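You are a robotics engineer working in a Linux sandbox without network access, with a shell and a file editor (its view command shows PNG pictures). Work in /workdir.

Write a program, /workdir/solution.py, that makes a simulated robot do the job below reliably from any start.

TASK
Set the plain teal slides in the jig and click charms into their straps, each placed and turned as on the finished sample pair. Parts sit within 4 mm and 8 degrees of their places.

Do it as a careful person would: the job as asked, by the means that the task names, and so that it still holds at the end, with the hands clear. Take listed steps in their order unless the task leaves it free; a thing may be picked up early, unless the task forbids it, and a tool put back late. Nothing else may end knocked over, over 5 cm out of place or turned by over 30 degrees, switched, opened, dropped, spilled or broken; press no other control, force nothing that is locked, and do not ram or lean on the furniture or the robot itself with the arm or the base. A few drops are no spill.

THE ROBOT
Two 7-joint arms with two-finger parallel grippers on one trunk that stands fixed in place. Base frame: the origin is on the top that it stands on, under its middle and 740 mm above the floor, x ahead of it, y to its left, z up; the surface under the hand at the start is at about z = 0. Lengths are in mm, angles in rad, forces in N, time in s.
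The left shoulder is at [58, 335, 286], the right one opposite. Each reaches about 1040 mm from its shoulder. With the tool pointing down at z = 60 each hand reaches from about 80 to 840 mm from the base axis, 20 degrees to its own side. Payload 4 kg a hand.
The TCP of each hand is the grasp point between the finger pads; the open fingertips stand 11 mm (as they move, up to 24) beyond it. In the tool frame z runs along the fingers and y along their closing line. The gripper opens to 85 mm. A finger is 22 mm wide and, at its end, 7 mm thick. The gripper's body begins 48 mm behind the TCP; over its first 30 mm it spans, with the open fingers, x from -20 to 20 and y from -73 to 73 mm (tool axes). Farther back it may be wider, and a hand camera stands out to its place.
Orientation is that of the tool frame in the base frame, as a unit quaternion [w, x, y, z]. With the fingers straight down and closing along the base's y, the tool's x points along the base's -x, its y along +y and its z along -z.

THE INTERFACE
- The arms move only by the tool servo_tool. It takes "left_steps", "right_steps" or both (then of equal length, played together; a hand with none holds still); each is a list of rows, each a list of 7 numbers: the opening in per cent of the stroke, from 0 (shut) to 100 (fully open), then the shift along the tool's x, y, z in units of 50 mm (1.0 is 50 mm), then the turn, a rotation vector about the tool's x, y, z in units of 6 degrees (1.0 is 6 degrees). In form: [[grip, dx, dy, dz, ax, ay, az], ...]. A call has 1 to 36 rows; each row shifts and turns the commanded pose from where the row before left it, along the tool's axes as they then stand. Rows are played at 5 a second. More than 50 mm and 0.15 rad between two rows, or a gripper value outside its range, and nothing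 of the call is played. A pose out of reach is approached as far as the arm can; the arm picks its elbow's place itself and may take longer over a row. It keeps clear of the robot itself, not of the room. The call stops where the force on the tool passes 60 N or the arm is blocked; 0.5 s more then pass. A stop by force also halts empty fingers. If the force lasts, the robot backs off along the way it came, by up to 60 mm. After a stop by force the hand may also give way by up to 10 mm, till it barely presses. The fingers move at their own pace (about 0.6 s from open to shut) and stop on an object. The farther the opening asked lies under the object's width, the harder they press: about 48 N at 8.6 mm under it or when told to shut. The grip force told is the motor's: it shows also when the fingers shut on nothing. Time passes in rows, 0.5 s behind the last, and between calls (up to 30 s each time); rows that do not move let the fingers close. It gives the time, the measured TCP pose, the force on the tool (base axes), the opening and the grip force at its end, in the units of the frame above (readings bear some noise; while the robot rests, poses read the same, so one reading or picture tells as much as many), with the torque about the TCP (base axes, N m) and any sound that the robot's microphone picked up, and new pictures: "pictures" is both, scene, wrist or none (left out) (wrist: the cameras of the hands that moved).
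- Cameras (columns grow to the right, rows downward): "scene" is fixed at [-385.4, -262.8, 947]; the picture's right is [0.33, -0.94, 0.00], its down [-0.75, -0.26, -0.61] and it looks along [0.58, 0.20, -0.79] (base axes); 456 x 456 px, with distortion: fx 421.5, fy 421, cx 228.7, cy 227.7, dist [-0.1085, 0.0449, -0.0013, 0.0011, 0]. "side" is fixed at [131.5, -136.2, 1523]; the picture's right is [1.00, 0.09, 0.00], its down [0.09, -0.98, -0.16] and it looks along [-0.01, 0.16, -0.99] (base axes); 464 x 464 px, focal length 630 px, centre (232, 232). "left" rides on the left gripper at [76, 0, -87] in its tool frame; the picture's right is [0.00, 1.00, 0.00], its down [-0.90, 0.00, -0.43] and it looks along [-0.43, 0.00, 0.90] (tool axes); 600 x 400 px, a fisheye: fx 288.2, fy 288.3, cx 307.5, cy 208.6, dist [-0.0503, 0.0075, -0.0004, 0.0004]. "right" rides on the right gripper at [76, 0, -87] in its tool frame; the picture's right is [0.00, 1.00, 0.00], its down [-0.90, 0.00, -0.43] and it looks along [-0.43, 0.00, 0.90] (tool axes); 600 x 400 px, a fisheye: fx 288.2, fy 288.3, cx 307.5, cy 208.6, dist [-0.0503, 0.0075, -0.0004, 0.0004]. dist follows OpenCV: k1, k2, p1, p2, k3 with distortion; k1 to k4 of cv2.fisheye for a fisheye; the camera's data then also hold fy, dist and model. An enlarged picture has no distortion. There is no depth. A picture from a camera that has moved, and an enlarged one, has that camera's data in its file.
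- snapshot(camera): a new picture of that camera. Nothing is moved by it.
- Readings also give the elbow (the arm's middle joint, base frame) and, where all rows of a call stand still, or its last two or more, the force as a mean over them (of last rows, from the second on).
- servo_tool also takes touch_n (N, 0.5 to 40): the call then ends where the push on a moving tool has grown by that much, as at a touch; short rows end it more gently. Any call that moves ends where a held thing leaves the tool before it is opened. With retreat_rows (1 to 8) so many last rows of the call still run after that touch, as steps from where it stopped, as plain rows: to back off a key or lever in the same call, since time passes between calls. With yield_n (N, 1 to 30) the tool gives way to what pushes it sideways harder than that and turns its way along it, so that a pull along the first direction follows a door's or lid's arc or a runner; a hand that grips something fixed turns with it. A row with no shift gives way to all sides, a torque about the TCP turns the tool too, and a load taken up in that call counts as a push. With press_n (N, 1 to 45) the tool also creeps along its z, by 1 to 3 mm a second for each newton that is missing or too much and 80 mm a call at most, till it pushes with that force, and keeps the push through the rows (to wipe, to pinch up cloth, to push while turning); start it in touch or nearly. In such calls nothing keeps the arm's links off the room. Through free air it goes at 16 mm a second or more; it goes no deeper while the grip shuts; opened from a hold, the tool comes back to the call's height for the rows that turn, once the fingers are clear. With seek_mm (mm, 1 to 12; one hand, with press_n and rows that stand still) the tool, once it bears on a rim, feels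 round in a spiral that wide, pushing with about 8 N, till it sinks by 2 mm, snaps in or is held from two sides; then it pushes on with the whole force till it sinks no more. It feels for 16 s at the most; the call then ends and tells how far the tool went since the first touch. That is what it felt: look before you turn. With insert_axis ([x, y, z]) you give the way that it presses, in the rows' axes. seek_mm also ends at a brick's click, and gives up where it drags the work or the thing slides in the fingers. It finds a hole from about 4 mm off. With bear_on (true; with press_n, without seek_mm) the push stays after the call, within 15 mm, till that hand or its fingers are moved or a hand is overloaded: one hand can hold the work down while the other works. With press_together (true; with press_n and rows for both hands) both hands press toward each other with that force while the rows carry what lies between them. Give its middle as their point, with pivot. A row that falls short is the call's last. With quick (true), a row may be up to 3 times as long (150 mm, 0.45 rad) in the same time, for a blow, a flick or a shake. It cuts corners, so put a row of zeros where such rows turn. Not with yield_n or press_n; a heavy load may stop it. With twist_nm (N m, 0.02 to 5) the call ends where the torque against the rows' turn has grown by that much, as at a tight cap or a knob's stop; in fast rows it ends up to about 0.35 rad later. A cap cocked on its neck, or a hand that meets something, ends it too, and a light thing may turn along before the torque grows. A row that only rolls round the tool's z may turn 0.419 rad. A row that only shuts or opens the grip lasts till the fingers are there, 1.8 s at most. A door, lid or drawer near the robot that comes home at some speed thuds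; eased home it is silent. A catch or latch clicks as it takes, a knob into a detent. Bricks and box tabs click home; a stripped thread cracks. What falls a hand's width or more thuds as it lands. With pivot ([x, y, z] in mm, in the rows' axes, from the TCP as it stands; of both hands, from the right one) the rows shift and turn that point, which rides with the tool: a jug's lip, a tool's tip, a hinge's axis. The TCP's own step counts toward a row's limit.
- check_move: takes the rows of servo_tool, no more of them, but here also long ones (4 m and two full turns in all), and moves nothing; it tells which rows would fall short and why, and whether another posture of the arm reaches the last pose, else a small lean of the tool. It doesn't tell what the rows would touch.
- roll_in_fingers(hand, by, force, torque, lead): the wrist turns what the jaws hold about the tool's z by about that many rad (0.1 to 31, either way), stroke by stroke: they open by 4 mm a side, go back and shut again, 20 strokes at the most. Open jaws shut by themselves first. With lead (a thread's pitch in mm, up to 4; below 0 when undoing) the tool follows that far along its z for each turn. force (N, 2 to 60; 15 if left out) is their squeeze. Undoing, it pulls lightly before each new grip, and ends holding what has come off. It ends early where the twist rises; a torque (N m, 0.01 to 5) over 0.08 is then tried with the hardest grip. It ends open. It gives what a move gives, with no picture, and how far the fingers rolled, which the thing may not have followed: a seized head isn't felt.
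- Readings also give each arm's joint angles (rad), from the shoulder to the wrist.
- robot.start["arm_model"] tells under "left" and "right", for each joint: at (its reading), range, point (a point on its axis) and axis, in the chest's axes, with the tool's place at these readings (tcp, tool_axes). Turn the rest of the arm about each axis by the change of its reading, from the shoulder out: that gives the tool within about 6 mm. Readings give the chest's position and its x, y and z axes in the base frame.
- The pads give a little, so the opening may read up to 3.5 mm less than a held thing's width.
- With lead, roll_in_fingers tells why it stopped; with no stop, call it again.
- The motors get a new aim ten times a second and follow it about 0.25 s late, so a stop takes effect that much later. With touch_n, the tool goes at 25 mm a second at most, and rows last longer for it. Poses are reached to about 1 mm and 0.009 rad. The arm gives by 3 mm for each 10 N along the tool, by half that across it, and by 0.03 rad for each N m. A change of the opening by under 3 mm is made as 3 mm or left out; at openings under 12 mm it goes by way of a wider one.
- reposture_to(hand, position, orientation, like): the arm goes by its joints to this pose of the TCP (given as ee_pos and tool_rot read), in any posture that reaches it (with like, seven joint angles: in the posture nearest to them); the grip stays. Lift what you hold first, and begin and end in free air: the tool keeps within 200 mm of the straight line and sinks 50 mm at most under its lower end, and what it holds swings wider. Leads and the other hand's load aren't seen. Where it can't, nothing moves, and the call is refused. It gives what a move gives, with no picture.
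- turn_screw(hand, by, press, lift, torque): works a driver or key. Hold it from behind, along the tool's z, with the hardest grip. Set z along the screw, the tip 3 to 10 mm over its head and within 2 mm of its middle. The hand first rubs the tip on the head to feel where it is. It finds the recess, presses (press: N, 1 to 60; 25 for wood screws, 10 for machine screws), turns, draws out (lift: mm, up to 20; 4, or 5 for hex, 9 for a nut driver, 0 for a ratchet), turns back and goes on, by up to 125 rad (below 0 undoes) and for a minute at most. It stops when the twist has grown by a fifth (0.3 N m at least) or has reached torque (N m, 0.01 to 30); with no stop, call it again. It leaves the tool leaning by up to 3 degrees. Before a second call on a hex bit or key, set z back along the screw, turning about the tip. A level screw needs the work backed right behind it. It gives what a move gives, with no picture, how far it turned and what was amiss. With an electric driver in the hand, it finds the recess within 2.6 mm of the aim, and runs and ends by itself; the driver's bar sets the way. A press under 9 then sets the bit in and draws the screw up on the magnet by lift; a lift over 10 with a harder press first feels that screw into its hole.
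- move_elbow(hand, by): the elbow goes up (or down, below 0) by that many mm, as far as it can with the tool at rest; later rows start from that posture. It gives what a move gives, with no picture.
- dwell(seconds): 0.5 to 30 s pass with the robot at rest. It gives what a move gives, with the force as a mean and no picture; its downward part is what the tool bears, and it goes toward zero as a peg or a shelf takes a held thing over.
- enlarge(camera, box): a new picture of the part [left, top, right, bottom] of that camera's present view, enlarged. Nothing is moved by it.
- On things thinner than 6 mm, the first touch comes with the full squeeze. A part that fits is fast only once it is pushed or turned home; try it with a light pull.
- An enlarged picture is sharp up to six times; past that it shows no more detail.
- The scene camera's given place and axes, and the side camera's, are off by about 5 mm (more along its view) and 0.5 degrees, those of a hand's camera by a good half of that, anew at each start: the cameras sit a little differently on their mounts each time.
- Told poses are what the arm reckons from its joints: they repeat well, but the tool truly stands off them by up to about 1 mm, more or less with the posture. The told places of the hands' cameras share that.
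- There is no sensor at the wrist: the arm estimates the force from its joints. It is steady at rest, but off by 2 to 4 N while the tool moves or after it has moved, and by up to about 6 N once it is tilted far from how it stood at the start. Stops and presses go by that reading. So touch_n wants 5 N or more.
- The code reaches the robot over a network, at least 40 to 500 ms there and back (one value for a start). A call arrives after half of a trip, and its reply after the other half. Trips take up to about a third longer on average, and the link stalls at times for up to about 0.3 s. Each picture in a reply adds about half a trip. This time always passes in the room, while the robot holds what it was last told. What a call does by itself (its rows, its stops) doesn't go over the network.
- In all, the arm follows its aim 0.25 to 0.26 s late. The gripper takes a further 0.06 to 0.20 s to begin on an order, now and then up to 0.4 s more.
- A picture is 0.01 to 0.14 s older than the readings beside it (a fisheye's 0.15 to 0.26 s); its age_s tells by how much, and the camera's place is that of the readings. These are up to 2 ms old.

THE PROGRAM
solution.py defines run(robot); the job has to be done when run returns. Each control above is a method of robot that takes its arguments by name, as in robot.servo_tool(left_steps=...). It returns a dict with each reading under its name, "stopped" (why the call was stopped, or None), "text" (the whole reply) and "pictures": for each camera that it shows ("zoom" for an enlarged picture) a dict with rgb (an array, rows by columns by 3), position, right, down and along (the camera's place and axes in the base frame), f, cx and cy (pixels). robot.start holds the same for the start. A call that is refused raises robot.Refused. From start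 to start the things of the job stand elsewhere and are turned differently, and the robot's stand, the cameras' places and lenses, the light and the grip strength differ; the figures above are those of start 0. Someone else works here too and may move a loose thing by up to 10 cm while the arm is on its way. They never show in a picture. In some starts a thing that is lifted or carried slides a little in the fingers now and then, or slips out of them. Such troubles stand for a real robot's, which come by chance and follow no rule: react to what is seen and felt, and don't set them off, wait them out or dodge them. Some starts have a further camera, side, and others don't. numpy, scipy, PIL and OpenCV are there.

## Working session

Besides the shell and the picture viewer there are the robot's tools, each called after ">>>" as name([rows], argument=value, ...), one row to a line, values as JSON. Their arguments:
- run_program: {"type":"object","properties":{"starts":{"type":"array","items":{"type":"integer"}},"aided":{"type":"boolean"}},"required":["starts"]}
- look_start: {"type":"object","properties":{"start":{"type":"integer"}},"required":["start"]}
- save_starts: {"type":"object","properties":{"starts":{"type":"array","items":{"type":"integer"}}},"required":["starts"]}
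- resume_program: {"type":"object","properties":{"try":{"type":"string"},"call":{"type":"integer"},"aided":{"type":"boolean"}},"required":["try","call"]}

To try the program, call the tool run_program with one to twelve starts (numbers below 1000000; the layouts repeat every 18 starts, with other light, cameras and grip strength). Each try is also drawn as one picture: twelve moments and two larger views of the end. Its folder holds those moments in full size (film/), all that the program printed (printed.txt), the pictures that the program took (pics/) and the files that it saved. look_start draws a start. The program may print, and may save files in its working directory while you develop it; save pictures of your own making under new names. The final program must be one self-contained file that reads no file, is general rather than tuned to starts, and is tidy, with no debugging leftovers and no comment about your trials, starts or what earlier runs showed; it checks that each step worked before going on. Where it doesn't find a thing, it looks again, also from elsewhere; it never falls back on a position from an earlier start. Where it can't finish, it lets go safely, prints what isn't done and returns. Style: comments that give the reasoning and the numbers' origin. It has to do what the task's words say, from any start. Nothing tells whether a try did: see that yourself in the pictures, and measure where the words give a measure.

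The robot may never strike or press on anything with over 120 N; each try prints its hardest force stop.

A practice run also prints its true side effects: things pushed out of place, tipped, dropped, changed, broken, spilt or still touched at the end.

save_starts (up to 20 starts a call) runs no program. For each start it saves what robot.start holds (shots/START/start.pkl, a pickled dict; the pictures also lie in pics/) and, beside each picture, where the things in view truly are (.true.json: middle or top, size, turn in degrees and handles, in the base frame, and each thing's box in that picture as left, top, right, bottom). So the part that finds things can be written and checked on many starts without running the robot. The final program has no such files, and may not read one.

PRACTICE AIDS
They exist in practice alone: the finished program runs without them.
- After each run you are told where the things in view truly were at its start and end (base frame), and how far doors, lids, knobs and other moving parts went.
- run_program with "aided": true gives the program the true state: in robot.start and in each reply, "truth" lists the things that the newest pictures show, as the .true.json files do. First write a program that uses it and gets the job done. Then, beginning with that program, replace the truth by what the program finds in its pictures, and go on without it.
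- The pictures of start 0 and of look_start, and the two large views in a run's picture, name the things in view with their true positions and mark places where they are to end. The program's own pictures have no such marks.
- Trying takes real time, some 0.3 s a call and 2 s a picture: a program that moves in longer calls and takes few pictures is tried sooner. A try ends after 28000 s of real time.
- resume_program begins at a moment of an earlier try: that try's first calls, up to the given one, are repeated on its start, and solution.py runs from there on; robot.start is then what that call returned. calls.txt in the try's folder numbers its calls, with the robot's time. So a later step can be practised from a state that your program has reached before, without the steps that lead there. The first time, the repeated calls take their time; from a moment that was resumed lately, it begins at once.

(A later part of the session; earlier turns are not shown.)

>>> run_program(starts=[0,1,2])

```text
start 0: the program ran to its end; ended at 929 s after 433 calls; force stops 0; side effects: none; picture: runs/018_start0/film.png
truly, at the start (base frame, mm): plain teal left-foot slide middle [387.0, 458.0, 30.0], turned 146.0 degrees; plain teal right-foot slide middle [234.0, 222.0, 30.0], turned -100.0 degrees; star charm middle [66.0, -211.0, 9.0], turned -134.0 degrees; heart charm middle [291.0, -288.0, 8.0], turned -41.0 degrees; fish charm middle [163.0, -286.0, 7.0], turned -37.0 degrees; flower charm middle [457.0, -95.0, 9.0], turned 46.0 degrees; flower charm middle [351.0, -90.0, 9.0], turned -42.0 degrees; star charm middle [247.0, -239.0, 9.0], turned -37.0 degrees; heart charm middle [155.0, -52.0, 11.0], turned -153.0 degrees; fish charm middle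 [190.0, -90.0, 7.0], turned -72.0 degrees; sample sign middle [584.0, -175.0, 46.0], turned -90.0 degrees; cloud charm middle [415.0, -186.0, 15.0], turned -150.0 degrees; sandal strap middle [485.0, -520.0, 35.0], turned -95.0 degrees; finished left-foot sample middle [575.0, 98.0, 38.0], turned -90.0 degrees; leaf charm middle [365.0, -135.0, 15.0], turned -75.0 degrees; left-foot massage sole middle [315.0, -445.0, 15.0], turned -92.0 degrees
truly, at the end (base frame, mm): plain teal left-foot slide middle [313.0, 99.0, 39.0], turned -90.0 degrees; plain teal right-foot slide middle [310.0, -7.0, 39.0], turned -90.0 degrees; star charm middle [361.0, -22.0, 70.0], turned -91.0 degrees; heart charm middle [363.0, 85.0, 70.0], turned -89.0 degrees; fish charm middle [356.0, 235.0, 7.0], turned -66.0 degrees; flower charm middle [327.0, 84.0, 70.0], turned 90.0 degrees; flower charm middle [360.0, 8.0, 70.0], turned -90.0 degrees; star charm middle [364.0, 115.0, 70.0], turned -18.0 degrees; heart charm middle [323.0, 8.0, 70.0], turned -90.0 degrees; fish charm middle [327.0, 114.0, 70.0], turned -93.0 degrees
 324   653 press 20 [ 0.6  0.2 -1.1] [-4.8  4.1 19.8] 0
 325   655   > servo_tool None ['heard: snap']
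 325   655 press 28 [ 0.5  0.3 -2.2] [-6.4  5.2 26.5] 1
 326   657 ===== the fish charm on the left slide
 326   657 plan: handover to left slide
 326   657 take fish charm left 0.89 lean 1.0 width 6.0
 331   669 refit fish charm [-0.1 -1.3  0.9] [ 1.2 -1.1  0.6] 0.95 93
 334   675 shut 0.5 5.9
 337   685 take fish charm right 1.93 lean 45.0 width 14.2
Setback: the right hand finds no way.
 345   730 inspect left [359.7 240.5   0. ] 170
 351   738 charm fish [360. 234.  10.] 0.88 [354.8 234.7   6.9] [ 0.8 -0.   0.6]
 351   738 plan: relocate
 351   738 take fish charm left 0.1 lean 4.0 width 17.7
 356   752 refit fish charm [0.2 0.1 0.5] [ 1.2 -0.1  0.2] 0.98 151
 359   759 shut 0.59 16.8
 369   777 inspect left [ 259.2 -299.5    0. ] 170
 375   786 charm fish [ 256. -302.   10.] 0.94 [ 258.4 -299.7    7.3] [-1.  -0.3  0. ]
 375   786 plan: handover to left slide
 375   786 take fish charm left 0.8 lean 1.0 width 6.0
 380   802 refit fish charm [ 0.8 -0.8 -0.1] [-0.3 -0.9  0. ] 0.97 178
 383   808 shut 0.51 5.9
 387   818 take fish charm right 1.41 lean 45.0 width 14.2
 391   825 refit fish charm [ 0.9 -0.5 -0.6] [-0.9 -0.5 -0.6] 0.97 150
 394   831 shut 0.39 13.7
 404   874 refit fish charm [-0.2  0.2  0.1] [-0.2  1.5 -0.4] 0.75 111
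 405   874 refit left slide [ 0.1  0.1 -0.3] [-0.   0.1  0.1] 0.66 86
 407   880 insert short 1.62 [-1.6 -1.5  6. ]
 410   884 refit fish charm [-0.1 -0.3  0.2] [ 0.  -0.2 -3.7] 0.98 149
 410   884 offset 1.5 3.7
 415   894 press 20 [ 0.7  0.8 -0.3] [-1.6 -6.5 20.2] 0
 416   896   > servo_tool None ['heard: snap']
 416   896 press 28 [ 0.5  0.6 -1.6] [-3.2 -8.6 26.7] 1
 417   898 ===== the fish charm on the right slide
Setback: the fingers find no room round the fish charm.
Setback: the fingers find no room round the fish charm.
Setback: the fingers find no room round the fish charm.
Setback: the fingers find no room round the fish charm.
Setback: the fingers find no room round the fish charm.
Setback: the fingers find no room round the fish charm.
 424   912 check heart charm 0.4 0.8 1.0
 424   912 check flower charm 0.3 0.6 0.96
 424   912 check star charm 0.6 0.6 0.97
 424   912 check fish charm 0.6 3.9 0.97
 430   920 check heart charm 1.4 1.2 0.98
 430   920 check flower charm 1.2 0.2 0.96
 430   920 check star charm 0.9 0.1 0.97
Not done: the fish charm on the right slide is not clicked in.
 433   928 real 1829 cpu 226

start 1: the program ran to its end; ended at 1013 s after 357 calls; force stops 0; side effects: none; picture: runs/018_start1/film.png
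truly, at the start (base frame, mm): plain teal left-foot slide middle [450.0, 600.0, 30.0], turned -92.0 degrees; plain teal right-foot slide middle [312.0, 437.0, 30.0], turned 74.0 degrees; star charm middle [145.0, -2.0, 9.0], turned 122.0 degrees; heart charm middle [50.0, 192.0, 8.0], turned -43.0 degrees; fish charm middle [503.0, 38.0, 7.0], turned -136.0 degrees; flower charm middle [24.0, 83.0, 9.0], turned 157.0 degrees; flower charm middle [230.0, 115.0, 8.0], turned 127.0 degrees; star charm middle [375.0, -111.0, 9.0], turned 142.0 degrees; heart charm middle [157.0, 311.0, 8.0], turned 8.0 degrees; fish charm middle [334.0, -59.0, 7.0], turned -150.0 degrees; cloud charm middle [415.0, 14.0, 15.0], turned -150.0 degrees; leaf charm middle [365.0, 65.0, 15.0], turned -75.0 degrees; charm rack middle [315.0, 40.0, 7.0], turned -90.0 degrees; sample sign middle [584.0, 25.0, 46.0], turned -90.0 degrees; finished left-foot sample middle [575.0, 298.0, 38.0], turned -90.0 degrees; finished right-foot sample middle [575.0, 192.0, 38.0], turned -90.0 degrees
truly, at the end (base frame, mm): plain teal left-foot slide middle [310.0, 299.0, 39.0], turned -91.0 degrees; plain teal right-foot slide middle [312.0, 437.0, 30.0], turned 74.0 degrees; star charm middle [361.0, 312.0, 70.0], turned -163.0 degrees; heart charm middle [360.0, 283.0, 70.0], turned -91.0 degrees; fish charm middle [324.0, 107.0, 7.0], turned 175.0 degrees; flower charm middle [324.0, 284.0, 70.0], turned 29.0 degrees; flower charm middle [230.0, 115.0, 8.0], turned 127.0 degrees; star charm middle [375.0, -111.0, 9.0], turned 142.0 degrees; heart charm middle [157.0, 311.0, 8.0], turned 8.0 degrees; fish charm middle [325.0, 314.0, 71.0], turned -91.0 degrees; leaf charm middle [365.0, 65.0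, 15.0], turned -75.0 degrees; finished left-foot sample middle [575.0, 298.0, 38.0], turned -90.0 degrees; charm rack middle [315.0, 40.0, 7.0], turned -90.0 degrees; finished right-foot sample middle [575.0, 192.0, 38.0], turned -90.0 degrees; cloud charm middle [415.0, 14.0, 15.0], turned -150.0 degrees
File "solution.py", line 881, in go_straight
    stopped = self.play(straight(self.aim, goal, step), rest=1)
  File "solution.py", line 863, in play
    stopped = self.link.call("servo_tool", **steps, **options)["stopped"]
              ~~~~~~~~~~~~~~^^^^^^^^^^^^^^^^^^^^^^^^^^^^^^^^^^
  File "solution.py", line 1956, in call
    if self.state['clock'] > LIMIT: raise RuntimeError('dev time limit')
                                    ^^^^^^^^^^^^^^^^^^^^^^^^^^^^^^^^^^^^
RuntimeError: dev time limit
Traceback (most recent call last):
  File "solution.py", line 1978, in run
    try: _run(robot)
         ~~~~^^^^^^^
  File "solution.py", line 1934, in run
    left = job.work()
  File "solution.py", line 1925, in work
    self.persist(self.fill, socket)
    ~~~~~~~~~~~~^^^^^^^^^^^^^^^^^^^
  File "solution.py", line 1895, in persist
    return step(*arguments)
  File "solution.py", line 1864, in fill
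    self.find_charms(socket.shape, near)
    ~~~~~~~~~~~~~~~~^^^^^^^^^^^^^^^^^^^^
  File "solution.py", line 1638, in find_charms
    self.charms.append(self.survey.find(shape.name, lambda point, _: self.survey.charm_at(shape, point), near))
                       ~~~~~~~~~~~~~~~~^^^^^^^^^^^^^^^^^^^^^^^^^^^^^^^^^^^^^^^^^^^^^^^^^^^^^^^^^^^^^^^^^^^^^^^
  File "solution.py", line 1281, in find
    taken.append(self.scan(self.TILES[tile], 200, 450, taken))
                 ~~~~~~~~~^^^^^^^^^^^^^^^^^^^^^^^^^^^^^^^^^^^
  File "solution.py", line 1235, in scan
    self.views += self.look(point, radius, distance, others=others)
                  ~~~~~~~~~^^^^^^^^^^^^^^^^^^^^^^^^^^^^^^^^^^^^^^^^
  File "solution.py", line 1226, in look
    self.make_way(hand)
    ~~~~~~~~~~~~~^^^^^^
  File "solution.py", line 1217, in make_way
    other.park()
    ~~~~~~~~~~^^
  File "solution.py", line 940, in park
    self.go_straight(moved(self.pose, EZ * max(0, 300 - pos(self.pose)[2])))
    ~~~~~~~~~~~~~~~~^^^^^^^^^^^^^^^^^^^^^^^^^^^^^^^^^^^^^^^^^^^^^^^^^^^^^^^^
  File "solution.py", line 881, in go_straight
    stopped = self.play(straight(self.aim, goal, step), rest=1)
  File "solution.py", line 863, in play
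    stopped = self.link.call("servo_tool", **steps, **options)["stopped"]
              ~~~~~~~~~~~~~~^^^^^^^^^^^^^^^^^^^^^^^^^^^^^^^^^^
  File "solution.py", line 1956, in call
    if self.state['clock'] > LIMIT: raise RuntimeError('dev time limit')
                                    ^^^^^^^^^^^^^^^^^^^^^^^^^^^^^^^^^^^^
RuntimeError: dev time limit

 358  1013 real 4070 cpu 2509

start 2: the program ran to its end; ended at 1001 s after 461 calls; force stops 0; side effects: none; picture: runs/018_start2/film.png
truly, at the start (base frame, mm): plain teal left-foot slide middle [217.0, 525.0, 30.0], turned -46.0 degrees; plain teal right-foot slide middle [259.0, 328.0, 30.0], turned -107.0 degrees; star charm middle [151.0, 130.0, 9.0], turned 128.0 degrees; heart charm middle [269.0, 15.0, 9.0], turned -1.0 degrees; fish charm middle [378.0, 7.0, 11.0], turned -12.0 degrees; flower charm middle [429.0, 8.0, 9.0], turned 124.0 degrees; flower charm middle [84.0, -42.0, 9.0], turned -9.0 degrees; star charm middle [339.0, -211.0, 9.0], turned -50.0 degrees; heart charm middle [189.0, -139.0, 11.0], turned 3.0 degrees; fish charm middle [359.0, -149.0, 7.0], turned 145.0 degrees; leaf charm middle [365.0, -35.0, 15.0], turned -75.0 degrees; cloud charm middle [415.0, -86.0, 15.0], turned -150.0 degrees; charm rack middle [315.0, -60.0, 7.0], turned -90.0 degrees; sample sign middle [584.0, -75.0, 46.0], turned -90.0 degrees; finished right-foot sample middle [575.0, 92.0, 38.0], turned -90.0 degrees; finished left-foot sample middle [575.0, 198.0, 38.0], turned -90.0 degrees
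truly, at the end (base frame, mm): plain teal left-foot slide middle [311.0, 200.0, 39.0], turned -90.0 degrees; plain teal right-foot slide middle [312.0, 95.0, 39.0], turned -90.0 degrees; star charm middle [362.0, 79.0, 70.0], turned 126.0 degrees; heart charm middle [326.0, 109.0, 70.0], turned -90.0 degrees; fish charm middle [378.0, 7.0, 11.0], turned -12.0 degrees; flower charm middle [362.0, 109.0, 70.0], turned 89.0 degrees; flower charm middle [326.0, 185.0, 70.0], turned 30.0 degrees; star charm middle [339.0, -211.0, 9.0], turned -50.0 degrees; heart charm middle [361.0, 185.0, 70.0], turned -90.0 degrees; fish charm middle [359.0, -149.0, 7.0], turned 145.0 degrees
 in fill
    self.bring(socket, near or free)
    ~~~~~~~~~~^^^^^^^^^^^^^^^^^^^^^^
  File "solution.py", line 1821, in bring
    self.pick_up(hold, charm)
    ~~~~~~~~~~~~^^^^^^^^^^^^^
  File "solution.py", line 1712, in pick_up
    self.take(hold, thing, squeeze)
    ~~~~~~~~~^^^^^^^^^^^^^^^^^^^^^^
  File "solution.py", line 1697, in take
    self.survey.make_way(hand)
    ~~~~~~~~~~~~~~~~~~~~^^^^^^
  File "solution.py", line 1217, in make_way
    other.park()
    ~~~~~~~~~~^^
  File "solution.py", line 943, in park
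    self.link.call("reposture_to", hand=self.name, position=self.berth.tolist(),
    ~~~~~~~~~~~~~~^^^^^^^^^^^^^^^^^^^^^^^^^^^^^^^^^^^^^^^^^^^^^^^^^^^^^^^^^^^^^^
                   orientation=turned.tolist(), like=q[i].tolist())
                   ^^^^^^^^^^^^^^^^^^^^^^^^^^^^^^^^^^^^^^^^^^^^^^^^
  File "solution.py", line 1956, in call
    if self.state['clock'] > LIMIT: raise RuntimeError('dev time limit')
                                    ^^^^^^^^^^^^^^^^^^^^^^^^^^^^^^^^^^^^
RuntimeError: dev time limit
Traceback (most recent call last):
  File "solution.py", line 1978, in run
    try: _run(robot)
         ~~~~^^^^^^^
  File "solution.py", line 1934, in run
    left = job.work()
  File "solution.py", line 1925, in work
    self.persist(self.fill, socket)
    ~~~~~~~~~~~~^^^^^^^^^^^^^^^^^^^
  File "solution.py", line 1895, in persist
    return step(*arguments)
  File "solution.py", line 1874, in fill
    self.bring(socket, near or free)
    ~~~~~~~~~~^^^^^^^^^^^^^^^^^^^^^^
  File "solution.py", line 1821, in bring
    self.pick_up(hold, charm)
    ~~~~~~~~~~~~^^^^^^^^^^^^^
  File "solution.py", line 1712, in pick_up
    self.take(hold, thing, squeeze)
    ~~~~~~~~~^^^^^^^^^^^^^^^^^^^^^^
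  File "solution.py", line 1697, in take
    self.survey.make_way(hand)
    ~~~~~~~~~~~~~~~~~~~~^^^^^^
  File "solution.py", line 1217, in make_way
    other.park()
    ~~~~~~~~~~^^
  File "solution.py", line 943, in park
    self.link.call("reposture_to", hand=self.name, position=self.berth.tolist(),
    ~~~~~~~~~~~~~~^^^^^^^^^^^^^^^^^^^^^^^^^^^^^^^^^^^^^^^^^^^^^^^^^^^^^^^^^^^^^^
  File "solution.py", line 1956, in call
    if self.state['clock'] > LIMIT: raise RuntimeError('dev time limit')
                                    ^^^^^^^^^^^^^^^^^^^^^^^^^^^^^^^^^^^^
RuntimeError: dev time limit

 462  1001 real 1937 cpu 331
```

```bash
cd /workdir && cat runs/018_start0/printed.txt | head -250
```

```text
  13    21 inspect right [330.   0.   0.] 400
  16    25 inspect right [312.  48.   9.] 196
  16    25 flat [309.   46.1  -0. ] -0.1 [0.97, 0.55, 0.26, 0.21]
  21    35 inspect left [384. 452.  30.] 141
  21    35 flat [388.2 457.8  -0. ] -123.8 [0.81, 0.47, 0.34, 0.33]
  21    35 slide 1 False [388.2 457.8  -0. ] -123.84
  24    39 inspect left [232. 216.  30.] 141
  24    39 flat [233. 222.  -0.] -9.4 [0.76, 0.49, 0.35, 0.27]
  24    39 slide -1 False [233. 222.  -0.] -9.4
  27    44 inspect left [572.  -4.  30.] 141
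  27    44 flat [569.4  86.    0. ] -177.0 [0.43, 0.41, 0.39, 0.32]
  27    44 slide 1 True [574.4 101.6  -0. ] 2.02
  30    47 inspect left [576.  -4.  30.] 141
  30    47 flat [573.9  -9.    0. ] -0.6 [0.47, 0.37, 0.34, 0.32]
  30    47 slide -1 True [573.9  -9.    0. ] -0.61
  33    55 inspect left [ 316. -156.   14.] 164
  33    55 flat [ 315.3 -159.4   -0. ] -0.0 [0.89, 0.89, 0.17, 0.16]
  38    68 inspect right [ 580. -172.   68.] 140
  41    73 inspect right [ 580. -176.   68.] 140
  41    73 sign [ 580.  -176.    68.     1.5    0.5] [ 580.  -172.    68.     1.6    0.7] 0.015270297
  47    82 sample flower charm 0.93 [588.9  83.8  63. ] -30.1
  47    82 sample fish charm 0.96 [589.  113.4  63.1] -89.9
  47    82 sample heart charm 0.93 [625.2  83.7  62.6] -89.8
  47    82 sample star charm 0.97 [625.  113.3  62.8] -162.0
  53    92 sample fish charm 0.9 [589.1 -22.4  62.9] -90.4
  53    92 sample heart charm 0.93 [589.4   7.4  63.1] -90.1
  53    92 sample star charm 0.93 [625.3 -22.4  62.8] -162.0
  53    92 sample flower charm 0.91 [625.3   7.2  63.1] -149.9
  59   104 charm heart [ 294. -284.   10.] 0.93 [ 290.9 -287.8    6.7] [0.5 0.5 0.7]
  65   112 charm heart [158. -56.  10.] 0.98 [154.5 -51.3   9. ] [ 0.5 -0.9 -0. ]
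  71   122 charm flower [420.9  79.9  20. ] 0.28 [426.6  86.   18.4] [-1.   0.1  0. ]
  77   133 charm flower [350. -90.  12.] 0.95 [351.1 -89.6   7.4] [0. 0. 1.]
  83   141 charm flower [458. -92.  12.] 0.98 [456.7 -94.4   7.3] [0. 0. 1.]
  89   152 charm star [ 246. -240.   10.] 0.98 [ 247.1 -239.3    7.2] [-0. -0.  1.]
  98   171 charm star [  64. -208.   10.] 0.99 [  66.5 -209.6    8.2] [0. 0. 1.]
 104   183 charm fish [ 164. -286.   10.] 0.83 [ 163.1 -284.8    5.1] [-0.6 -0.8  0. ]
 110   191 charm fish [188. -92.  10.] 0.81 [190.4 -89.6   5.9] [-1.  -0.3  0. ]
 110   191 take left slide left -0.42 lean 0.0 width 78.0
 114   199 refit left slide [-0.8  0.1 -0.4] [-0.5 -0.4  0.1] 0.94 174
 117   206 shut 1.02 55.8
 121   214 refit left slide [ 0.  -0.9  1.1] [ 0.3 -0.   0.6] 0.86 185
 123   218 seat short 2.18
 126   222 refit left slide [-0.2  0.1 -0.3] [ 0.4 -0.2 -0.5] 0.95 173
 132   231 seated [ 0.8 -0.3 -0.1] [-1.6 -2.1 -0. ] 0.6
 132   231 take right slide right -0.14 lean 0.0 width 78.0
 140   248 refit right slide [-0.7  0.2 -0.4] [ 0.2  0.  -0.2] 0.93 178
 143   254 shut 1.1 55.8
 147   261 refit right slide [ 1.8  1.  -0.3] [ 0.9 -1.   0.7] 0.81 192
 149   265 seat short 1.58
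 152   269 refit right slide [-0.2  0.2 -0.1] [ 0.2 -0.1 -0.7] 0.93 177
 158   277 seated [-0.2  0.5 -0.4] [-0.2 -0.5 -0.4] 0.84
 158   277 ===== the heart charm on the left slide
 158   277 plan: direct to left slide
 158   277 take heart charm left 0.72 lean 45.0 width 23.0
 165   293 refit heart charm [ 1.1 -0.  -0.5] [-0.3 -0.4 -0.1] 0.92 156
 168   300 shut 0.69 22.2
 172   306 refit heart charm [-0.3 -1.2 -0.6] [-0.2 -0.  -0.1] 0.79 132
 173   306 refit left slide [ 0.6  0.2 -0.3] [-0.1 -0.  -0.2] 0.82 135
 175   311 insert short 1.51 [-1.2  0.7  4.5]
 178   315 refit heart charm [1.5 0.3 0.4] [ 0.2 -0.   0.7] 0.98 155
 178   315 offset 2.2 0.7
 183   324 press 20 [ 0.7 -1.  -1.9] [-4.5  0.3 20.1] 0
 184   326   > servo_tool None ['heard: snap']
 184   326 press 28 [ 0.9 -0.8 -2.7] [-5.7  2.3 27.8] 1
 185   328 ===== the heart charm on the right slide
 185   328 plan: handover to right slide
 185   328 take heart charm left 0.91 lean 0.0 width 6.0
 190   338 refit heart charm [0.4 0.3 0.1] [-0.  -0.3 -0.1] 0.89 173
 193   344 shut 0.32 5.9
 196   349 take heart charm right 1.94 lean 45.0 width 20.5
 200   356 refit heart charm [-0.3 -0.4  1. ] [-0.1 -0.7 -1.1] 0.98 159
 203   362 shut 0.24 19.1
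 212   387 refit heart charm [ 0.3 -0.6 -0.1] [-0.4  0.5 -0.1] 0.89 108
 213   387 refit right slide [-0.4 -0.5  0.1] [0.1 0.1 0. ] 0.79 155
 215   392 insert short 1.79 [-0.3 -1.6  5.6]
 218   396 refit heart charm [-0.2  0.4  0.2] [ 0.3 -0.6  0.4] 1.0 159
 218   396 offset 1.5 0.8
 223   405 press 20 [ 0.6  0.1 -0.9] [-2.  -5.3 18.8] 0
 224   407   > servo_tool None ['heard: snap']
 224   407 press 28 [ 0.3 -0.1 -1.8] [-4.9 -7.  25.9] 1
 225   409 ===== the flower charm on the left slide
 225   409 plan: direct to left slide
 225   409 take flower charm right 1.93 lean 0.0 width 21.3
 229   440 refit flower charm [-0.2 -0.   0.5] [ 0.  -0.6  0. ] 0.98 185
 232   446 shut 1.14 21.1
 236   451 refit flower charm [ 0.1 -0.2  0.1] [ 0.1  0.6 -0.3] 0.93 135
 237   451 refit left slide [ 0.4 -0.6 -0.1] [-0.1  0.1  0.4] 0.81 144
 239   457 insert short 2.04 [-1.  -0.6  1.9]
 242   460 refit flower charm [0.5 0.6 0.2] [ 0.5 -0.2 -0.1] 0.98 186
 242   460 offset 1.5 0.5
 247   469 press 20 [ 0.3  0.6 -0.6] [-3.9 -5.2 19.9] 0
 248   471   > servo_tool None ['heard: snap']
 248   471 press 28 [ 0.   0.5 -1.8] [-5.7 -7.3 27. ] 1
 249   473 ===== the flower charm on the right slide
 249   473 plan: direct to right slide
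 249   473 take flower charm right 1.24 lean 1.0 width 21.3
 253   484 refit flower charm [ 0.2 -0.   0.4] [ 0.5 -0.6  0.1] 0.98 185
 256   491 shut 0.29 21.1
 260   496 refit flower charm [-0.3 -0.2  0.3] [0.2 0.3 0.1] 0.95 136
 261   496 refit right slide [ 0.8  0.4 -0.8] [ 0.1 -0.3 -0.3] 0.57 113
 263   502 insert short 2.56 [-0.2 -2.5  1.9]
 266   506 refit flower charm [-0.1 -0.2  0.6] [ 0.1 -0.  -0.4] 0.99 185
 266   506 offset 1.8 0.5
 271   514 press 20 [ 0.2  0.9 -0.7] [-1.  -3.2 21.4] 0
 272   516   > servo_tool None ['heard: snap']
 272   516 press 28 [ 0.2  0.4 -1.6] [-3.7 -7.  28.8] 1
 273   519 ===== the star charm on the left slide
 273   519 plan: direct to left slide
 273   519 take star charm left 1.85 lean 0.0 width 23.0
 281   565 refit star charm [ 0.3  0.1 -0. ] [0.2 0.3 0. ] 0.98 180
 284   572 shut 0.98 22.6
 288   578 refit star charm [ 0.6  0.  -0.3] [-0.6 -0.1  0.7] 0.85 166
 289   578 refit left slide [0.6 1.  0.1] [-0.1 -0.   0. ] 0.73 106
 291   584 insert short 1.31 [-2.2  1.1  3.1]
 294   588 refit star charm [ 0.5 -0.1 -0.2] [ 0.5 -0.1 -0. ] 0.98 180
 294   588 offset 1.1 0.5
 299   597 press 20 [ 1.  -0.1 -1.1] [-4.8  3.2 19. ] 0
 300   599   > servo_tool None ['heard: snap']
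 300   599 press 28 [ 1.1 -0.1 -1.9] [-5.2  3.3 26.6] 1
 301   601 ===== the star charm on the right slide
 301   601 plan: direct to right slide
 301   601 take star charm left 1.9 lean 0.0 width 22.9
 306   624 refit star charm [ 0.2 -0.4 -0.2] [-0.1 -0.4 -0. ] 0.96 181
 309   630 shut 0.52 22.6
 313   635 refit star charm [-0.  -0.2 -0.5] [-0.5  0.9 -0.2] 0.91 149
 314   635 refit right slide [0.7 0.8 0.4] [-0.1 -0.1 -0.1] 0.7 93
 316   640 insert short 1.34 [-0.6 -0.7  1.7]
 319   644 refit star charm [-0.1  0.1 -0.1] [ 0.2  0.1 -0.1] 0.96 180
 319   644 offset 1.1 0.3
 324   653 press 20 [ 0.6  0.2 -1.1] [-4.8  4.1 19.8] 0
 325   655   > servo_tool None ['heard: snap']
 325   655 press 28 [ 0.5  0.3 -2.2] [-6.4  5.2 26.5] 1
 326   657 ===== the fish charm on the left slide
 326   657 plan: handover to left slide
 326   657 take fish charm left 0.89 lean 1.0 width 6.0
 331   669 refit fish charm [-0.1 -1.3  0.9] [ 1.2 -1.1  0.6] 0.95 93
 334   675 shut 0.5 5.9
 337   685 take fish charm right 1.93 lean 45.0 width 14.2
Setback: the right hand finds no way.
 345   730 inspect left [359.7 240.5   0. ] 170
 351   738 charm fish [360. 234.  10.] 0.88 [354.8 234.7   6.9] [ 0.8 -0.   0.6]
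 351   738 plan: relocate
 351   738 take fish charm left 0.1 lean 4.0 width 17.7
 356   752 refit fish charm [0.2 0.1 0.5] [ 1.2 -0.1  0.2] 0.98 151
 359   759 shut 0.59 16.8
 369   777 inspect left [ 259.2 -299.5    0. ] 170
 375   786 charm fish [ 256. -302.   10.] 0.94 [ 258.4 -299.7    7.3] [-1.  -0.3  0. ]
 375   786 plan: handover to left slide
 375   786 take fish charm left 0.8 lean 1.0 width 6.0
 380   802 refit fish charm [ 0.8 -0.8 -0.1] [-0.3 -0.9  0. ] 0.97 178
 383   808 shut 0.51 5.9
 387   818 take fish charm right 1.41 lean 45.0 width 14.2
 391   825 refit fish charm [ 0.9 -0.5 -0.6] [-0.9 -0.5 -0.6] 0.97 150
 394   831 shut 0.39 13.7
 404   874 refit fish charm [-0.2  0.2  0.1] [-0.2  1.5 -0.4] 0.75 111
 405   874 refit left slide [ 0.1  0.1 -0.3] [-0.   0.1  0.1] 0.66 86
 407   880 insert short 1.62 [-1.6 -1.5  6. ]
 410   884 refit fish charm [-0.1 -0.3  0.2] [ 0.  -0.2 -3.7] 0.98 149
 410   884 offset 1.5 3.7
 415   894 press 20 [ 0.7  0.8 -0.3] [-1.6 -6.5 20.2] 0
 416   896   > servo_tool None ['heard: snap']
 416   896 press 28 [ 0.5  0.6 -1.6] [-3.2 -8.6 26.7] 1
 417   898 ===== the fish charm on the right slide
Setback: the fingers find no room round the fish charm.
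Setback: the fingers find no room round the fish charm.
Setback: the fingers find no room round the fish charm.
Setback: the fingers find no room round the fish charm.
Setback: the fingers find no room round the fish charm.
Setback: the fingers find no room round the fish charm.
 424   912 check heart charm 0.4 0.8 1.0
 424   912 check flower charm 0.3 0.6 0.96
 424   912 check star charm 0.6 0.6 0.97
 424   912 check fish charm 0.6 3.9 0.97
 430   920 check heart charm 1.4 1.2 0.98
 430   920 check flower charm 1.2 0.2 0.96
 430   920 check star charm 0.9 0.1 0.97
Not done: the fish charm on the right slide is not clicked in.
 433   928 real 1829 cpu 226
```

```bash
cd /workdir && cat runs/018_start1/printed.txt | grep -v "^ *File\|^    [a-z~^]" | cut -c1-150 | head -220
```

```text
  12    15 inspect left [330.   0.   0.] 400
  15    19 inspect left [308. 248.   9.] 196
  15    19 flat [309.6 244.8  -0. ] 0.0 [0.96, 0.5, 0.26, 0.25]
  18    24 inspect left [316. 436.  30.] 141
  18    24 flat [313.5 437.2  -0. ] 164.0 [0.79, 0.44, 0.33, 0.25]
  18    24 slide -1 False [313.5 437.2  -0. ] 164.02
  21    29 inspect left [568. 300.  30.] 141
  21    29 flat [575.7 297.9  -0. ] 0.0 [0.53, 0.35, 0.33, 0.29]
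  21    29 slide 1 True [575.7 297.9  -0. ] 0.01
  24    32 inspect left [572. 192.  30.] 141
  24    32 flat [573.  193.3  -0. ] 1.2 [0.48, 0.37, 0.28, 0.26]
  24    32 slide -1 True [573.  193.3  -0. ] 1.18
  27    36 inspect left [400 300   0] 200
  30    39 inspect left [110 300   0] 200
  33    43 inspect left [400   0   0] 200
  37    48 inspect left [110   0   0] 200
  40    55 inspect left [444. 572.  30.] 141
  40    55 flat [449.9 599.4  -0. ] -1.8 [0.79, 0.38, 0.28, 0.27]
  40    55 slide 1 False [449.9 599.4  -0. ] -1.8
  43    65 inspect left [316.  40.  14.] 164
  43    65 flat [314.6  39.8  -0. ] -179.9 [0.88, 0.88, 0.18, 0.16]
  46    73 inspect left [580.  24.  68.] 140
  49    76 inspect left [580.  24.  68.] 140
  49    76 sign [580.   24.   68.    1.5   0.5] [580.   24.   68.    1.5   0.4] 0.018051028
  55    83 sample flower charm 0.96 [588.7 282.7  63.7] -150.0
  55    83 sample fish charm 0.98 [588.6 312.2  63.4] -89.7
  55    83 sample heart charm 0.99 [624.6 282.6  63.8] -89.8
  55    83 sample star charm 0.98 [624.5 312.1  63.7] -162.1
  61    92 sample fish charm 0.74 [589.1 176.9  62.7] -90.8
  61    92 sample heart charm 0.63 [588.8 206.3  62.9] -90.1
  61    92 sample star charm 0.7 [625.6 177.1  62.9] -90.1
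  61    92 sample flower charm 0.71 [625.6 206.9  63.4] 29.9
  67   103 charm heart [678. 146.  10.] 0.25 [679.3 127.7  16.1] [ 0.   0.9 -0.5]
  77   151 charm heart [ 52. 194.  10.] 0.95 [ 49.6 192.    5.7] [0.5 0.5 0.7]
  83   169 charm heart [158. 314.  10.] 0.83 [156.4 311.5   7.4] [-0.1  0.7  0.7]
  89   180 charm flower [228. 112.  12.] 0.84 [228.6 115.7   6.4] [ 0.4 -0.5  0.7]
  95   186 charm flower [214. -22.  12.] 0.21 [219.  -24.7  11.5] [0.  1.  0.1]
 101   196 charm flower [22. 86. 12.] 0.97 [23.7 83.5  7.9] [-0.  0.  1.]
 107   205 charm star [ 372. -112.   10.] 0.98 [ 375.1 -109.7    7.9] [-0. -0.  1.]
 113   213 charm star [144.  -2.  10.] 1.0 [146.1  -1.3   9.5] [-0.  0.  1.]
 119   223 charm fish [498.  40.  10.] 0.95 [502.3  37.2   7.1] [-0.7  0.7 -0. ]
 125   229 charm fish [330. -56.  10.] 0.98 [333.7 -59.6   7.1] [-0.5  0.9 -0. ]
 125   229 take left slide left -0.6 lean 0.0 width 78.0
 132   243 refit left slide [-0.5  0.6 -0.6] [ 1.  -0.1 -0.5] 0.93 182
 135   249 shut 0.7 56.0
 139   254 refit left slide [ 1.6 -0.   0.1] [-0.5 -1.   0.5] 0.85 183
 141   258 seat short 2.04
 144   261 refit left slide [ 0.7  0.3 -0.3] [ 0.9 -0.4 -0.3] 0.93 180
 150   268 seated [-0.9  0.9  0.7] [-0.6 -0.8 -0.3] 0.7
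Setback: no hand reaches both the right slide and its pocket.
Setback: no hand reaches both the right slide and its pocket.
Setback: no hand reaches both the right slide and its pocket.
Setback: no hand reaches both the right slide and its pocket.
Setback: no hand reaches both the right slide and its pocket.
Setback: no hand reaches both the right slide and its pocket.
 150   268 ===== the heart charm on the left slide
 150   268 plan: direct to Rack
 150   268 take heart charm right 0.74 lean 0.0 width 23.0
 157   292 refit heart charm [0.  0.3 0.4] [-0.2 -0.  -0. ] 0.9 173
 160   298 shut 1.07 22.4
Setback: the right hand finds no way.
 172   338 inspect right [ 228.2 -120.6    0. ] 170
 178   345 charm heart [ 226. -118.   10.] 0.66 [ 226.9 -121.     8.3] [-0.1  0.7  0.7]
 178   345 plan: direct to left slide
 178   345 take heart charm right 0.39 lean 44.0 width 23.0
 182   359 refit heart charm [ 0.9  0.  -1.1] [-0.   0.1 -0.2] 0.89 149
 185   365 shut 0.51 22.4
 189   371 refit heart charm [-0.7 -0.8  0.4] [0.3 0.1 0.4] 0.92 121
 190   371 refit left slide [-0.5 -0.5 -1. ] [ 0.1  0.1 -0.1] 0.76 120
 192   375 insert short 2.27 [-0.7 -0.4  3.1]
 195   378 refit heart charm [-0.4  0.3  0.3] [ 0.1 -0.3  0.1] 0.99 149
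 195   378 offset 1.5 0.4
 200   387 press 20 [ 0.4 -0.2 -1. ] [-3.2 -7.7 20. ] 0
 201   388   > servo_tool None ['heard: snap']
 201   388 press 28 [ 0.1  0.1 -2.1] [ -4.4 -11.4  28.4] 1
 202   390 ===== the flower charm on the left slide
 202   390 plan: direct to left slide
 202   390 take flower charm right 0.95 lean 15.0 width 23.2
 206   412 refit flower charm [ 0.7 -0.4  0.6] [0.1 0.4 0.2] 0.87 183
 209   418 shut 0.21 23.1
 213   424 refit flower charm [ 0.4  0.3 -0.1] [-0.7  0.   0.1] 0.93 171
 214   424 refit left slide [-0.1  1.1  0.3] [-0.2  0.1 -0.2] 0.69 165
 216   429 insert short 1.9 [-3.   0.9  3.5]
 219   432 refit flower charm [-0.7 -0.4  0.6] [ 0.2 -0.2 -0.1] 0.98 182
 219   432 offset 2.0 0.3
 224   440 press 20 [ 0.4  0.9 -1.9] [-2.5 -5.9 20.5] 0
 225   442   > servo_tool None ['heard: snap']
 225   442 press 28 [ 0.1  1.1 -3. ] [-4.3 -9.7 28.5] 1
 226   444 ===== the star charm on the left slide
 226   444 plan: direct to left slide
 226   444 take star charm left 1.57 lean 0.0 width 22.9
 233   490 refit star charm [-0.3  0.6 -0.4] [ 0.1 -0.1  0.2] 0.99 181
 236   495 shut 0.56 22.8
 240   501 refit star charm [ 0.1 -0.  -0.7] [-0.1 -0.3 -0.1] 0.85 166
 241   501 refit left slide [ 0.7 -1.1  0.2] [-0.1 -0.1 -0.2] 0.52 114
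 243   506 insert short 1.84 [-1.2  0.2  4.7]
 246   509 refit star charm [ 0.3 -0.  -0.1] [ 0.4 -0.3  0.1] 0.96 181
 246   509 offset 1.2 0.5
 251   517   > servo_tool None ['heard: snap']
 251   517 press 20 [ 1.4 -0.1 -2. ] [-3.9  0.4 19. ] 1
 252   519 ===== the fish charm on the left slide
 252   519 plan: handover to left slide
 252   519 take fish charm left 0.35 lean 15.0 width 6.0
 256   526 refit fish charm [-0.2  1.3  0.7] [ 0.2 -1.2  0.2] 0.9 87
 259   532 shut 1.3 5.9
 263   540 take fish charm right 1.57 lean 45.0 width 14.2
 268   551 refit fish charm [ 1.   0.1 -0.5] [-5.9 -1.4 -5.8] 0.94 159
 271   556 shut 0.76 14.0
 278   579   > servo_tool stopped in row 16 (right hand): the held thing left the tool; the commanded pose is now the measured one []
Setback: the right hand did not get there (stopped in row 16 (right hand): the held thing left the tool; the commanded pose is now the measured one).
 282   584 inspect right [296.5 104.3   0. ] 170
 288   591 charm fish [322. 106.  10.] 0.95 [322.9 107.3   7.5] [-0.1 -1.   0. ]
 288   591 plan: handover to left slide
 288   591 take fish charm left 0.42 lean 0.0 width 6.0
 295   633 refit fish charm [0.  1.2 0.5] [-0.5 -0.1  0.6] 0.91 94
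 298   639 shut 0.76 5.9
 301   644   > servo_tool stopped in row 13 (left hand): the held thing left the tool; the commanded pose is now the measured one ['heard: thud']
Setback: the left hand did not get there (stopped in row 13 (left hand): the held thing left the tool; the commanded pose is now the measured one).
 305   651 inspect left [295.  -43.8   0. ] 170
 311   656 charm fish [306. -38.  10.] 0.91 [307.6 -37.8   8.8] [ 0. -0. -1.]
 311   656 plan: handover to left slide
 311   656 take fish charm left 0.2 lean 45.0 width 6.0
 315   665 refit fish charm [-0.  -1.3  0.9] [ 0.2 -0.1 -0.3] 0.98 158
 318   671 shut 0.53 5.9
 322   681 take fish charm right 1.32 lean 67.0 width 14.2
 327   690 refit fish charm [ 1.2 -0.9 -0.1] [ 1.9  0.6 -0. ] 0.97 157
 330   696 shut 0.73 14.0
 340   723 refit fish charm [-0.  0. -0.] [-1.5 -0.7 -1.8] 0.92 110
 341   723 refit left slide [ 0.6  0.3 -0.7] [-0.1  0.1 -0.2] 0.75 84
 343   727 insert short 1.43 [-0.3 -1.7  2.5]
 346   730 refit fish charm [-0.1  0.5  0.1] [ 0.7 -0.1 -0.2] 0.97 151
 346   730 offset 1.4 0.7
Setback: the right hand finds no way.
 350   796 inspect failed right [324.8 314.1   0. ] 170 the right hand finds no place to look from
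 351   827 inspect failed right [400 300   0] 200 the right hand finds no place to look from
 351   827 inspect failed right [110 300   0] 200 the right hand finds no place to look from
 353   889 inspect failed right [400 600   0] 200 the right hand finds no place to look from
 353   889 inspect failed right [400   0   0] 200 the right hand finds no place to look from
 355   951 inspect failed right [110 600   0] 200 the right hand finds no place to look from
 356   982 inspect failed right [690 300   0] 200 the right hand finds no place to look from
 356   982 inspect failed right [110   0   0] 200 the right hand finds no place to look from
Traceback (most recent call last):
RuntimeError: dev time limit
Traceback (most recent call last):
RuntimeError: dev time limit

 358  1013 real 4070 cpu 2509
```

```bash
cd /workdir && cat runs/018_start2/printed.txt | grep -v "^ *File\|^    [a-z~^]" | grep -v "sample\|press\|snap" | cut -c1-150 | head -220
```

```text
  12    17 inspect right [330.   0.   0.] 400
  15    21 inspect right [312. 148.   9.] 196
  15    21 flat [309.3 145.8  -0. ] 0.1 [0.93, 0.53, 0.23, 0.21]
  18    27 inspect right [256. 320.  30.] 141
  18    27 flat [257.5 327.9  -0. ] -16.2 [0.74, 0.31, 0.29, 0.28]
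  18    27 slide -1 False [257.5 327.9  -0. ] -16.19
  24    42 inspect left [572. 200.  30.] 141
  24    42 flat [583.1 180.9  -0. ] 7.7 [0.5, 0.48, 0.35, 0.31]
  27    51 inspect left [568.  92.  30.] 141
  27    51 flat [573.3  87.3  -0. ] -2.4 [0.54, 0.35, 0.31, 0.3]
  27    51 slide -1 True [573.3  87.3  -0. ] -2.4
  30    55 inspect left [400   0   0] 200
  33    59 inspect left [400 300   0] 200
  36    64 inspect left [110   0   0] 200
  39    68 inspect left [110 300   0] 200
  42    75 inspect left [212. 512.  30.] 141
  42    75 flat [216.7 524.7  -0. ] 43.7 [0.79, 0.44, 0.4, 0.34]
  42    75 slide 1 False [216.7 524.7  -0. ] 43.72
  45    79 inspect left [200. 424.  30.] 141
  45    79 flat [186.3 438.7   0. ] 86.2 [0.37, 0.29, 0.28, 0.23]
  48    86 inspect left [690   0   0] 200
  51    90 inspect left [464. 204.  30.] 141
  51    90 flat [553.  175.9  -0. ] 88.0 [0.3, 0.28, 0.28, 0.26]
  54    95 inspect left [690 300   0] 200
  57    99 inspect left [696. 196.  30.] 141
  57    99 flat [575.9 208.1  -0. ] -10.7 [0.42, 0.4, 0.35, 0.22]
  63   110 inspect right [ 400 -300    0] 200
  66   114 inspect right [512.  20.  30.] 141
  66   114 flat [556.   18.3  -0. ] -85.3 [0.26, 0.26, 0.26, 0.26]
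  71   123 inspect left [400 600   0] 200
  74   129 inspect left [432.  96.  30.] 141
  74   129 flat [482.8 156.4   0. ] 75.9 [0.37, 0.34, 0.32, 0.31]
  78   137 inspect left [ 110 -300    0] 200
  81   143 inspect left [572. 200.  30.] 141
  81   143 flat [575.1 196.2  -0. ] 0.3 [0.5, 0.4, 0.37, 0.32]
  81   143 slide 1 True [575.1 196.2  -0. ] 0.26
  84   157 inspect left [316. -60.  14.] 164
  84   157 flat [315.6 -61.7  -0. ] -180.0 [0.89, 0.88, 0.22, 0.19]
  87   169 inspect left [580. -72.  68.] 140
  90   174 inspect left [580. -76.  68.] 140
  90   174 sign [580.  -76.   68.    1.5   0.6] [580.  -76.   68.    1.5   0.5] 0.011520131
 108   205 charm heart [272.  16.  10.] 0.96 [269.5  14.4   7.8] [-0.  0.  1.]
 114   214 charm heart [ 188. -140.   10.] 0.93 [ 189.2 -141.     9.1] [-0.1  1.   0. ]
 120   228 charm flower [197.1 202.5  20. ] 0.31 [199.9 194.7  26.6] [ 1.   0.2 -0.3]
 126   238 charm flower [508.  28.  12.] 0.24 [510.9  38.7  15.6] [ 0. -1.  0.]
 132   247 charm flower [430.  10.  12.] 0.97 [430.1   7.    8.5] [-0.  0.  1.]
 138   254 charm flower [419.  214.3  20. ] 0.29 [407.2 219.6   9.5] [0.8 0.6 0. ]
 144   266 charm flower [198.4 183.8  20. ] 0.29 [192.5 189.9  11.9] [1.  0.1 0.1]
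 150   275 charm flower [452. 144.  12.] 0.25 [433. 140.  15.] [ 1.  -0.  -0.1]
 158   313 charm flower [-190.  186.   12.] 0.01 [-192.7  175.1    8.8] [ 0.5 -0.3  0.8]
 164   325 charm flower [-150.  320.   12.] 0.14 [-163.2  307.1    6.9] [0.1 0.7 0.7]
 170   338 charm flower [-200.   60.   12.] 0.12 [-203.3   70.5    9.4] [ 1.   0.3 -0. ]
 170   338 inspect failed left [ 82. -46.  12.] 32 the left hand finds no place to look from
 180   395 charm flower [ 82. -46.  12.] 0.97 [ 83.9 -42.9   6.9] [0. 0. 1.]
 186   406 charm star [ 340. -214.   10.] 0.98 [ 338.3 -211.6    7.8] [ 0. -0.  1.]
 192   414 charm star [154. 128.  10.] 0.97 [151.5 130.4   7.5] [-0. -0.  1.]
 198   430 charm fish [378.   2.  10.] 0.92 [378.2   7.   10.8] [-0.1 -0.7 -0.7]
 204   440 charm fish [ 362. -148.   10.] 0.99 [ 358.3 -149.8    6.1] [0.6 0.8 0. ]
 204   440 take left slide left -0.63 lean 0.0 width 78.0
 211   456 refit left slide [-0.1 -1.4 -0.8] [-0.7 -0.9  0. ] 0.87 183
 214   463 shut 0.85 55.6
 215   464   > servo_tool stopped in row 4 (left hand): the held thing left the tool; the commanded pose is now the measured one []
Setback: the left hand fell short (stopped in row 4 (left hand): the held thing left the tool; the commanded pose is now the measured one).
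 223   474 inspect left [230.1 570.5   0. ] 170
 226   478 inspect left [216. 524.  30.] 141
 226   478 flat [219.4 524.3  -0. ] 45.0 [0.76, 0.38, 0.29, 0.22]
 226   478 slide 1 False [219.4 524.3  -0. ] 45.03
 226   478 take left slide left -1.06 lean 0.0 width 78.0
 230   484 refit left slide [-0.8 -0.3 -0.4] [-0.5 -0.4  0.2] 0.86 182
 233   491 shut 0.73 55.2
 237   498 refit left slide [2.2 0.9 0.3] [ 0.4 -2.3 -1.1] 0.73 187
 239   503 seat short 2.58
 242   507 refit left slide [-0.3 -0.8 -0.3] [-1.2  0.1  1.3] 0.87 176
 248   515 seated [-1.6 -0.4 -1.5] [ 0.2 -0.   1.3] 0.91
Setback: the left slide is not down in its pocket.
 248   515 take left slide right -0.08 lean 0.0 width 78.0
 256   531 refit left slide [ 0.4  0.8 -0.5] [ 0.6 -0.2 -0.1] 0.95 174
 259   538 shut 0.75 54.4
 262   541   > servo_tool stopped in row 2 (right hand): the held thing left the tool; the commanded pose is now the measured one []
Setback: the right hand did not get there (stopped in row 2 (right hand): the held thing left the tool; the commanded pose is now the measured one).
 268   552 inspect right [309.6 199.    0. ] 170
 271   556 inspect right [316. 204.  30.] 141
 271   556 flat [314.7 199.4   9. ] -0.3 [0.91, 0.46, 0.33, 0.3]
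 271   556 slide 1 False [314.7 199.4   9. ] -0.3
 271   556 take left slide right -0.36 lean 0.0 width 78.0
 275   561 refit left slide [ 0.   0.4 -0.8] [ 0.8 -0.1  0.1] 0.95 173
 278   568 shut 0.4 55.2
 282   572 refit left slide [ 1.7  0.5 -0.1] [ 0.5 -0.3  0.5] 0.83 185
 284   576 seat short 2.23
 287   580 refit left slide [ 0.2  0.  -0.4] [ 0.5 -0.3 -0.4] 0.95 172
 293   588 seated [ 0.3  0.7 -1.1] [ 1.7  1.6 -0.5] 0.74
 293   588 take right slide right -0.14 lean 0.0 width 78.0
 297   593 refit right slide [ 0.1  0.1 -0.8] [ 0.2  0.1 -0.4] 0.92 173
 300   600 shut 1.3 54.8
 304   607 refit right slide [ 1.7  0.4 -0.2] [ 0.7 -1.4  0.9] 0.81 186
 306   611 seat short 2.13
 309   615 refit right slide [ 0.6  0.8 -0.7] [ 0.8 -0.2 -0.9] 0.95 171
 315   623 seated [ 0.5  0.6 -1.4] [ 0.2  1.  -0.9] 0.76
 315   623 ===== the heart charm on the right slide
 315   623 plan: direct to right slide
 315   623 take heart charm right 1.36 lean 2.0 width 23.0
 319   632 refit heart charm [-0.6  0.7 -0.4] [-0.6  0.6  0.4] 0.94 140
 322   638 shut 0.53 22.4
 326   645 refit heart charm [-0.1 -1.  -0.1] [ 0.1 -0.4  9.2] 0.96 117
 327   645 refit right slide [-0.9 -0.2  0.1] [0.1 0.1 0.1] 0.8 149
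 329   650 insert short 2.04 [-0.7  0.7  4.8]
 332   654 refit heart charm [0.5 0.5 0.1] [-0.2 -0.6 -0.1] 0.99 149
 332   654 offset 1.5 0.6
 339   668 ===== the heart charm on the left slide
 339   668 plan: handover to left slide
 339   668 take heart charm left 0.92 lean 1.0 width 6.0
 347   688 refit heart charm [-0.7  0.6  0.5] [-1.1  0.1  0. ] 0.89 103
 350   695 shut 0.37 6.0
 353   701 take heart charm right 1.96 lean 45.0 width 20.5
 357   708 refit heart charm [ 0.1 -0.3  0.3] [-0.1 -0.4 -1.5] 0.98 160
 360   715 shut 1.08 19.2
 368   736 refit heart charm [-0.2 -0.3 -0.1] [-0.5  0.5  0.1] 0.78 119
 369   736 refit left slide [ 0.3 -0.5  0.7] [0.  0.1 0.1] 0.59 148
 371   741 insert short 1.63 [0.9 0.9 3.9]
 374   745 refit heart charm [ 0.4  0.6 -0.4] [ 0.3 -0.6  0.2] 0.98 151
 374   745 offset 1.1 0.7
 380   756 ===== the flower charm on the right slide
 380   756 plan: direct to right slide
 380   756 take flower charm left 1.89 lean 0.0 width 21.3
 387   796 refit flower charm [-1.6 -0.1 -0.1] [ 0.1  0.2 -0.1] 0.92 187
 390   802 shut 0.9 21.2
 394   807 refit flower charm [-0.2  0.1 -0.1] [-0.8 -1.5 -0.6] 0.94 145
 395   807 refit right slide [0.8 1.1 0.6] [-0.1 -0.   0. ] 0.82 148
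 397   813 insert short 2.64 [ 0.6  0.2 -1.4]
 400   817 refit flower charm [0.3 0.7 0.8] [-0.  -0.1  0.1] 0.98 195
 400   817 offset 2.1 0.1
 407   831 ===== the flower charm on the left slide
 407   831 plan: direct to left slide
 407   831 take flower charm left 0.77 lean 15.0 width 21.3
 411   859 refit flower charm [-0.1 -0.5  0.4] [ 0.4 -0.7 -0.2] 0.98 180
 414   866 shut 0.38 21.2
 418   871 refit flower charm [-0.6 -1.5  0.6] [-0.   0.2  0.4] 0.99 148
 419   871 refit left slide [ 0.1 -0.2 -0.5] [-0.   0.2  0.2] 0.63 190
 421   877 insert short 2.08 [ 0.1 -0.2  3.5]
 424   880 refit flower charm [ 0.3 -0.4  0.3] [-0.2 -0.6 -0.6] 0.98 179
 424   880 offset 1.6 0.9
 431   894 ===== the star charm on the right slide
 431   894 plan: direct to right slide
 431   894 take star charm right 1.88 lean 0.0 width 23.0
 439   941 refit star charm [-0.2 -0.2 -0.1] [-0.3  0.1 -0. ] 0.96 180
 442   947 shut 0.43 22.4
 446   953 refit star charm [ 0.8 -0.8  0.8] [-0.8 -0.5  0.3] 0.93 148
 447   953 refit right slide [ 0.8 -0.5 -0.2] [0.  0.1 0.5] 0.8 118
 449   959 insert short 1.0 [ 1.5 -0.1  2.7]
 452   963 refit star charm [-0.2  0.4 -0. ] [ 0.1 -0.4 -0. ] 1.0 180
 452   963 offset 1.3 0.4
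 459   976 ===== the star charm on the left slide
 459   976 plan: direct to left slide
 459   976 take star charm left 1.68 lean 1.0 width 22.9
Traceback (most recent call last):
RuntimeError: dev time limit
Traceback (most recent call last):
RuntimeError: dev time limit

 462  1001 real 1937 cpu 331
```

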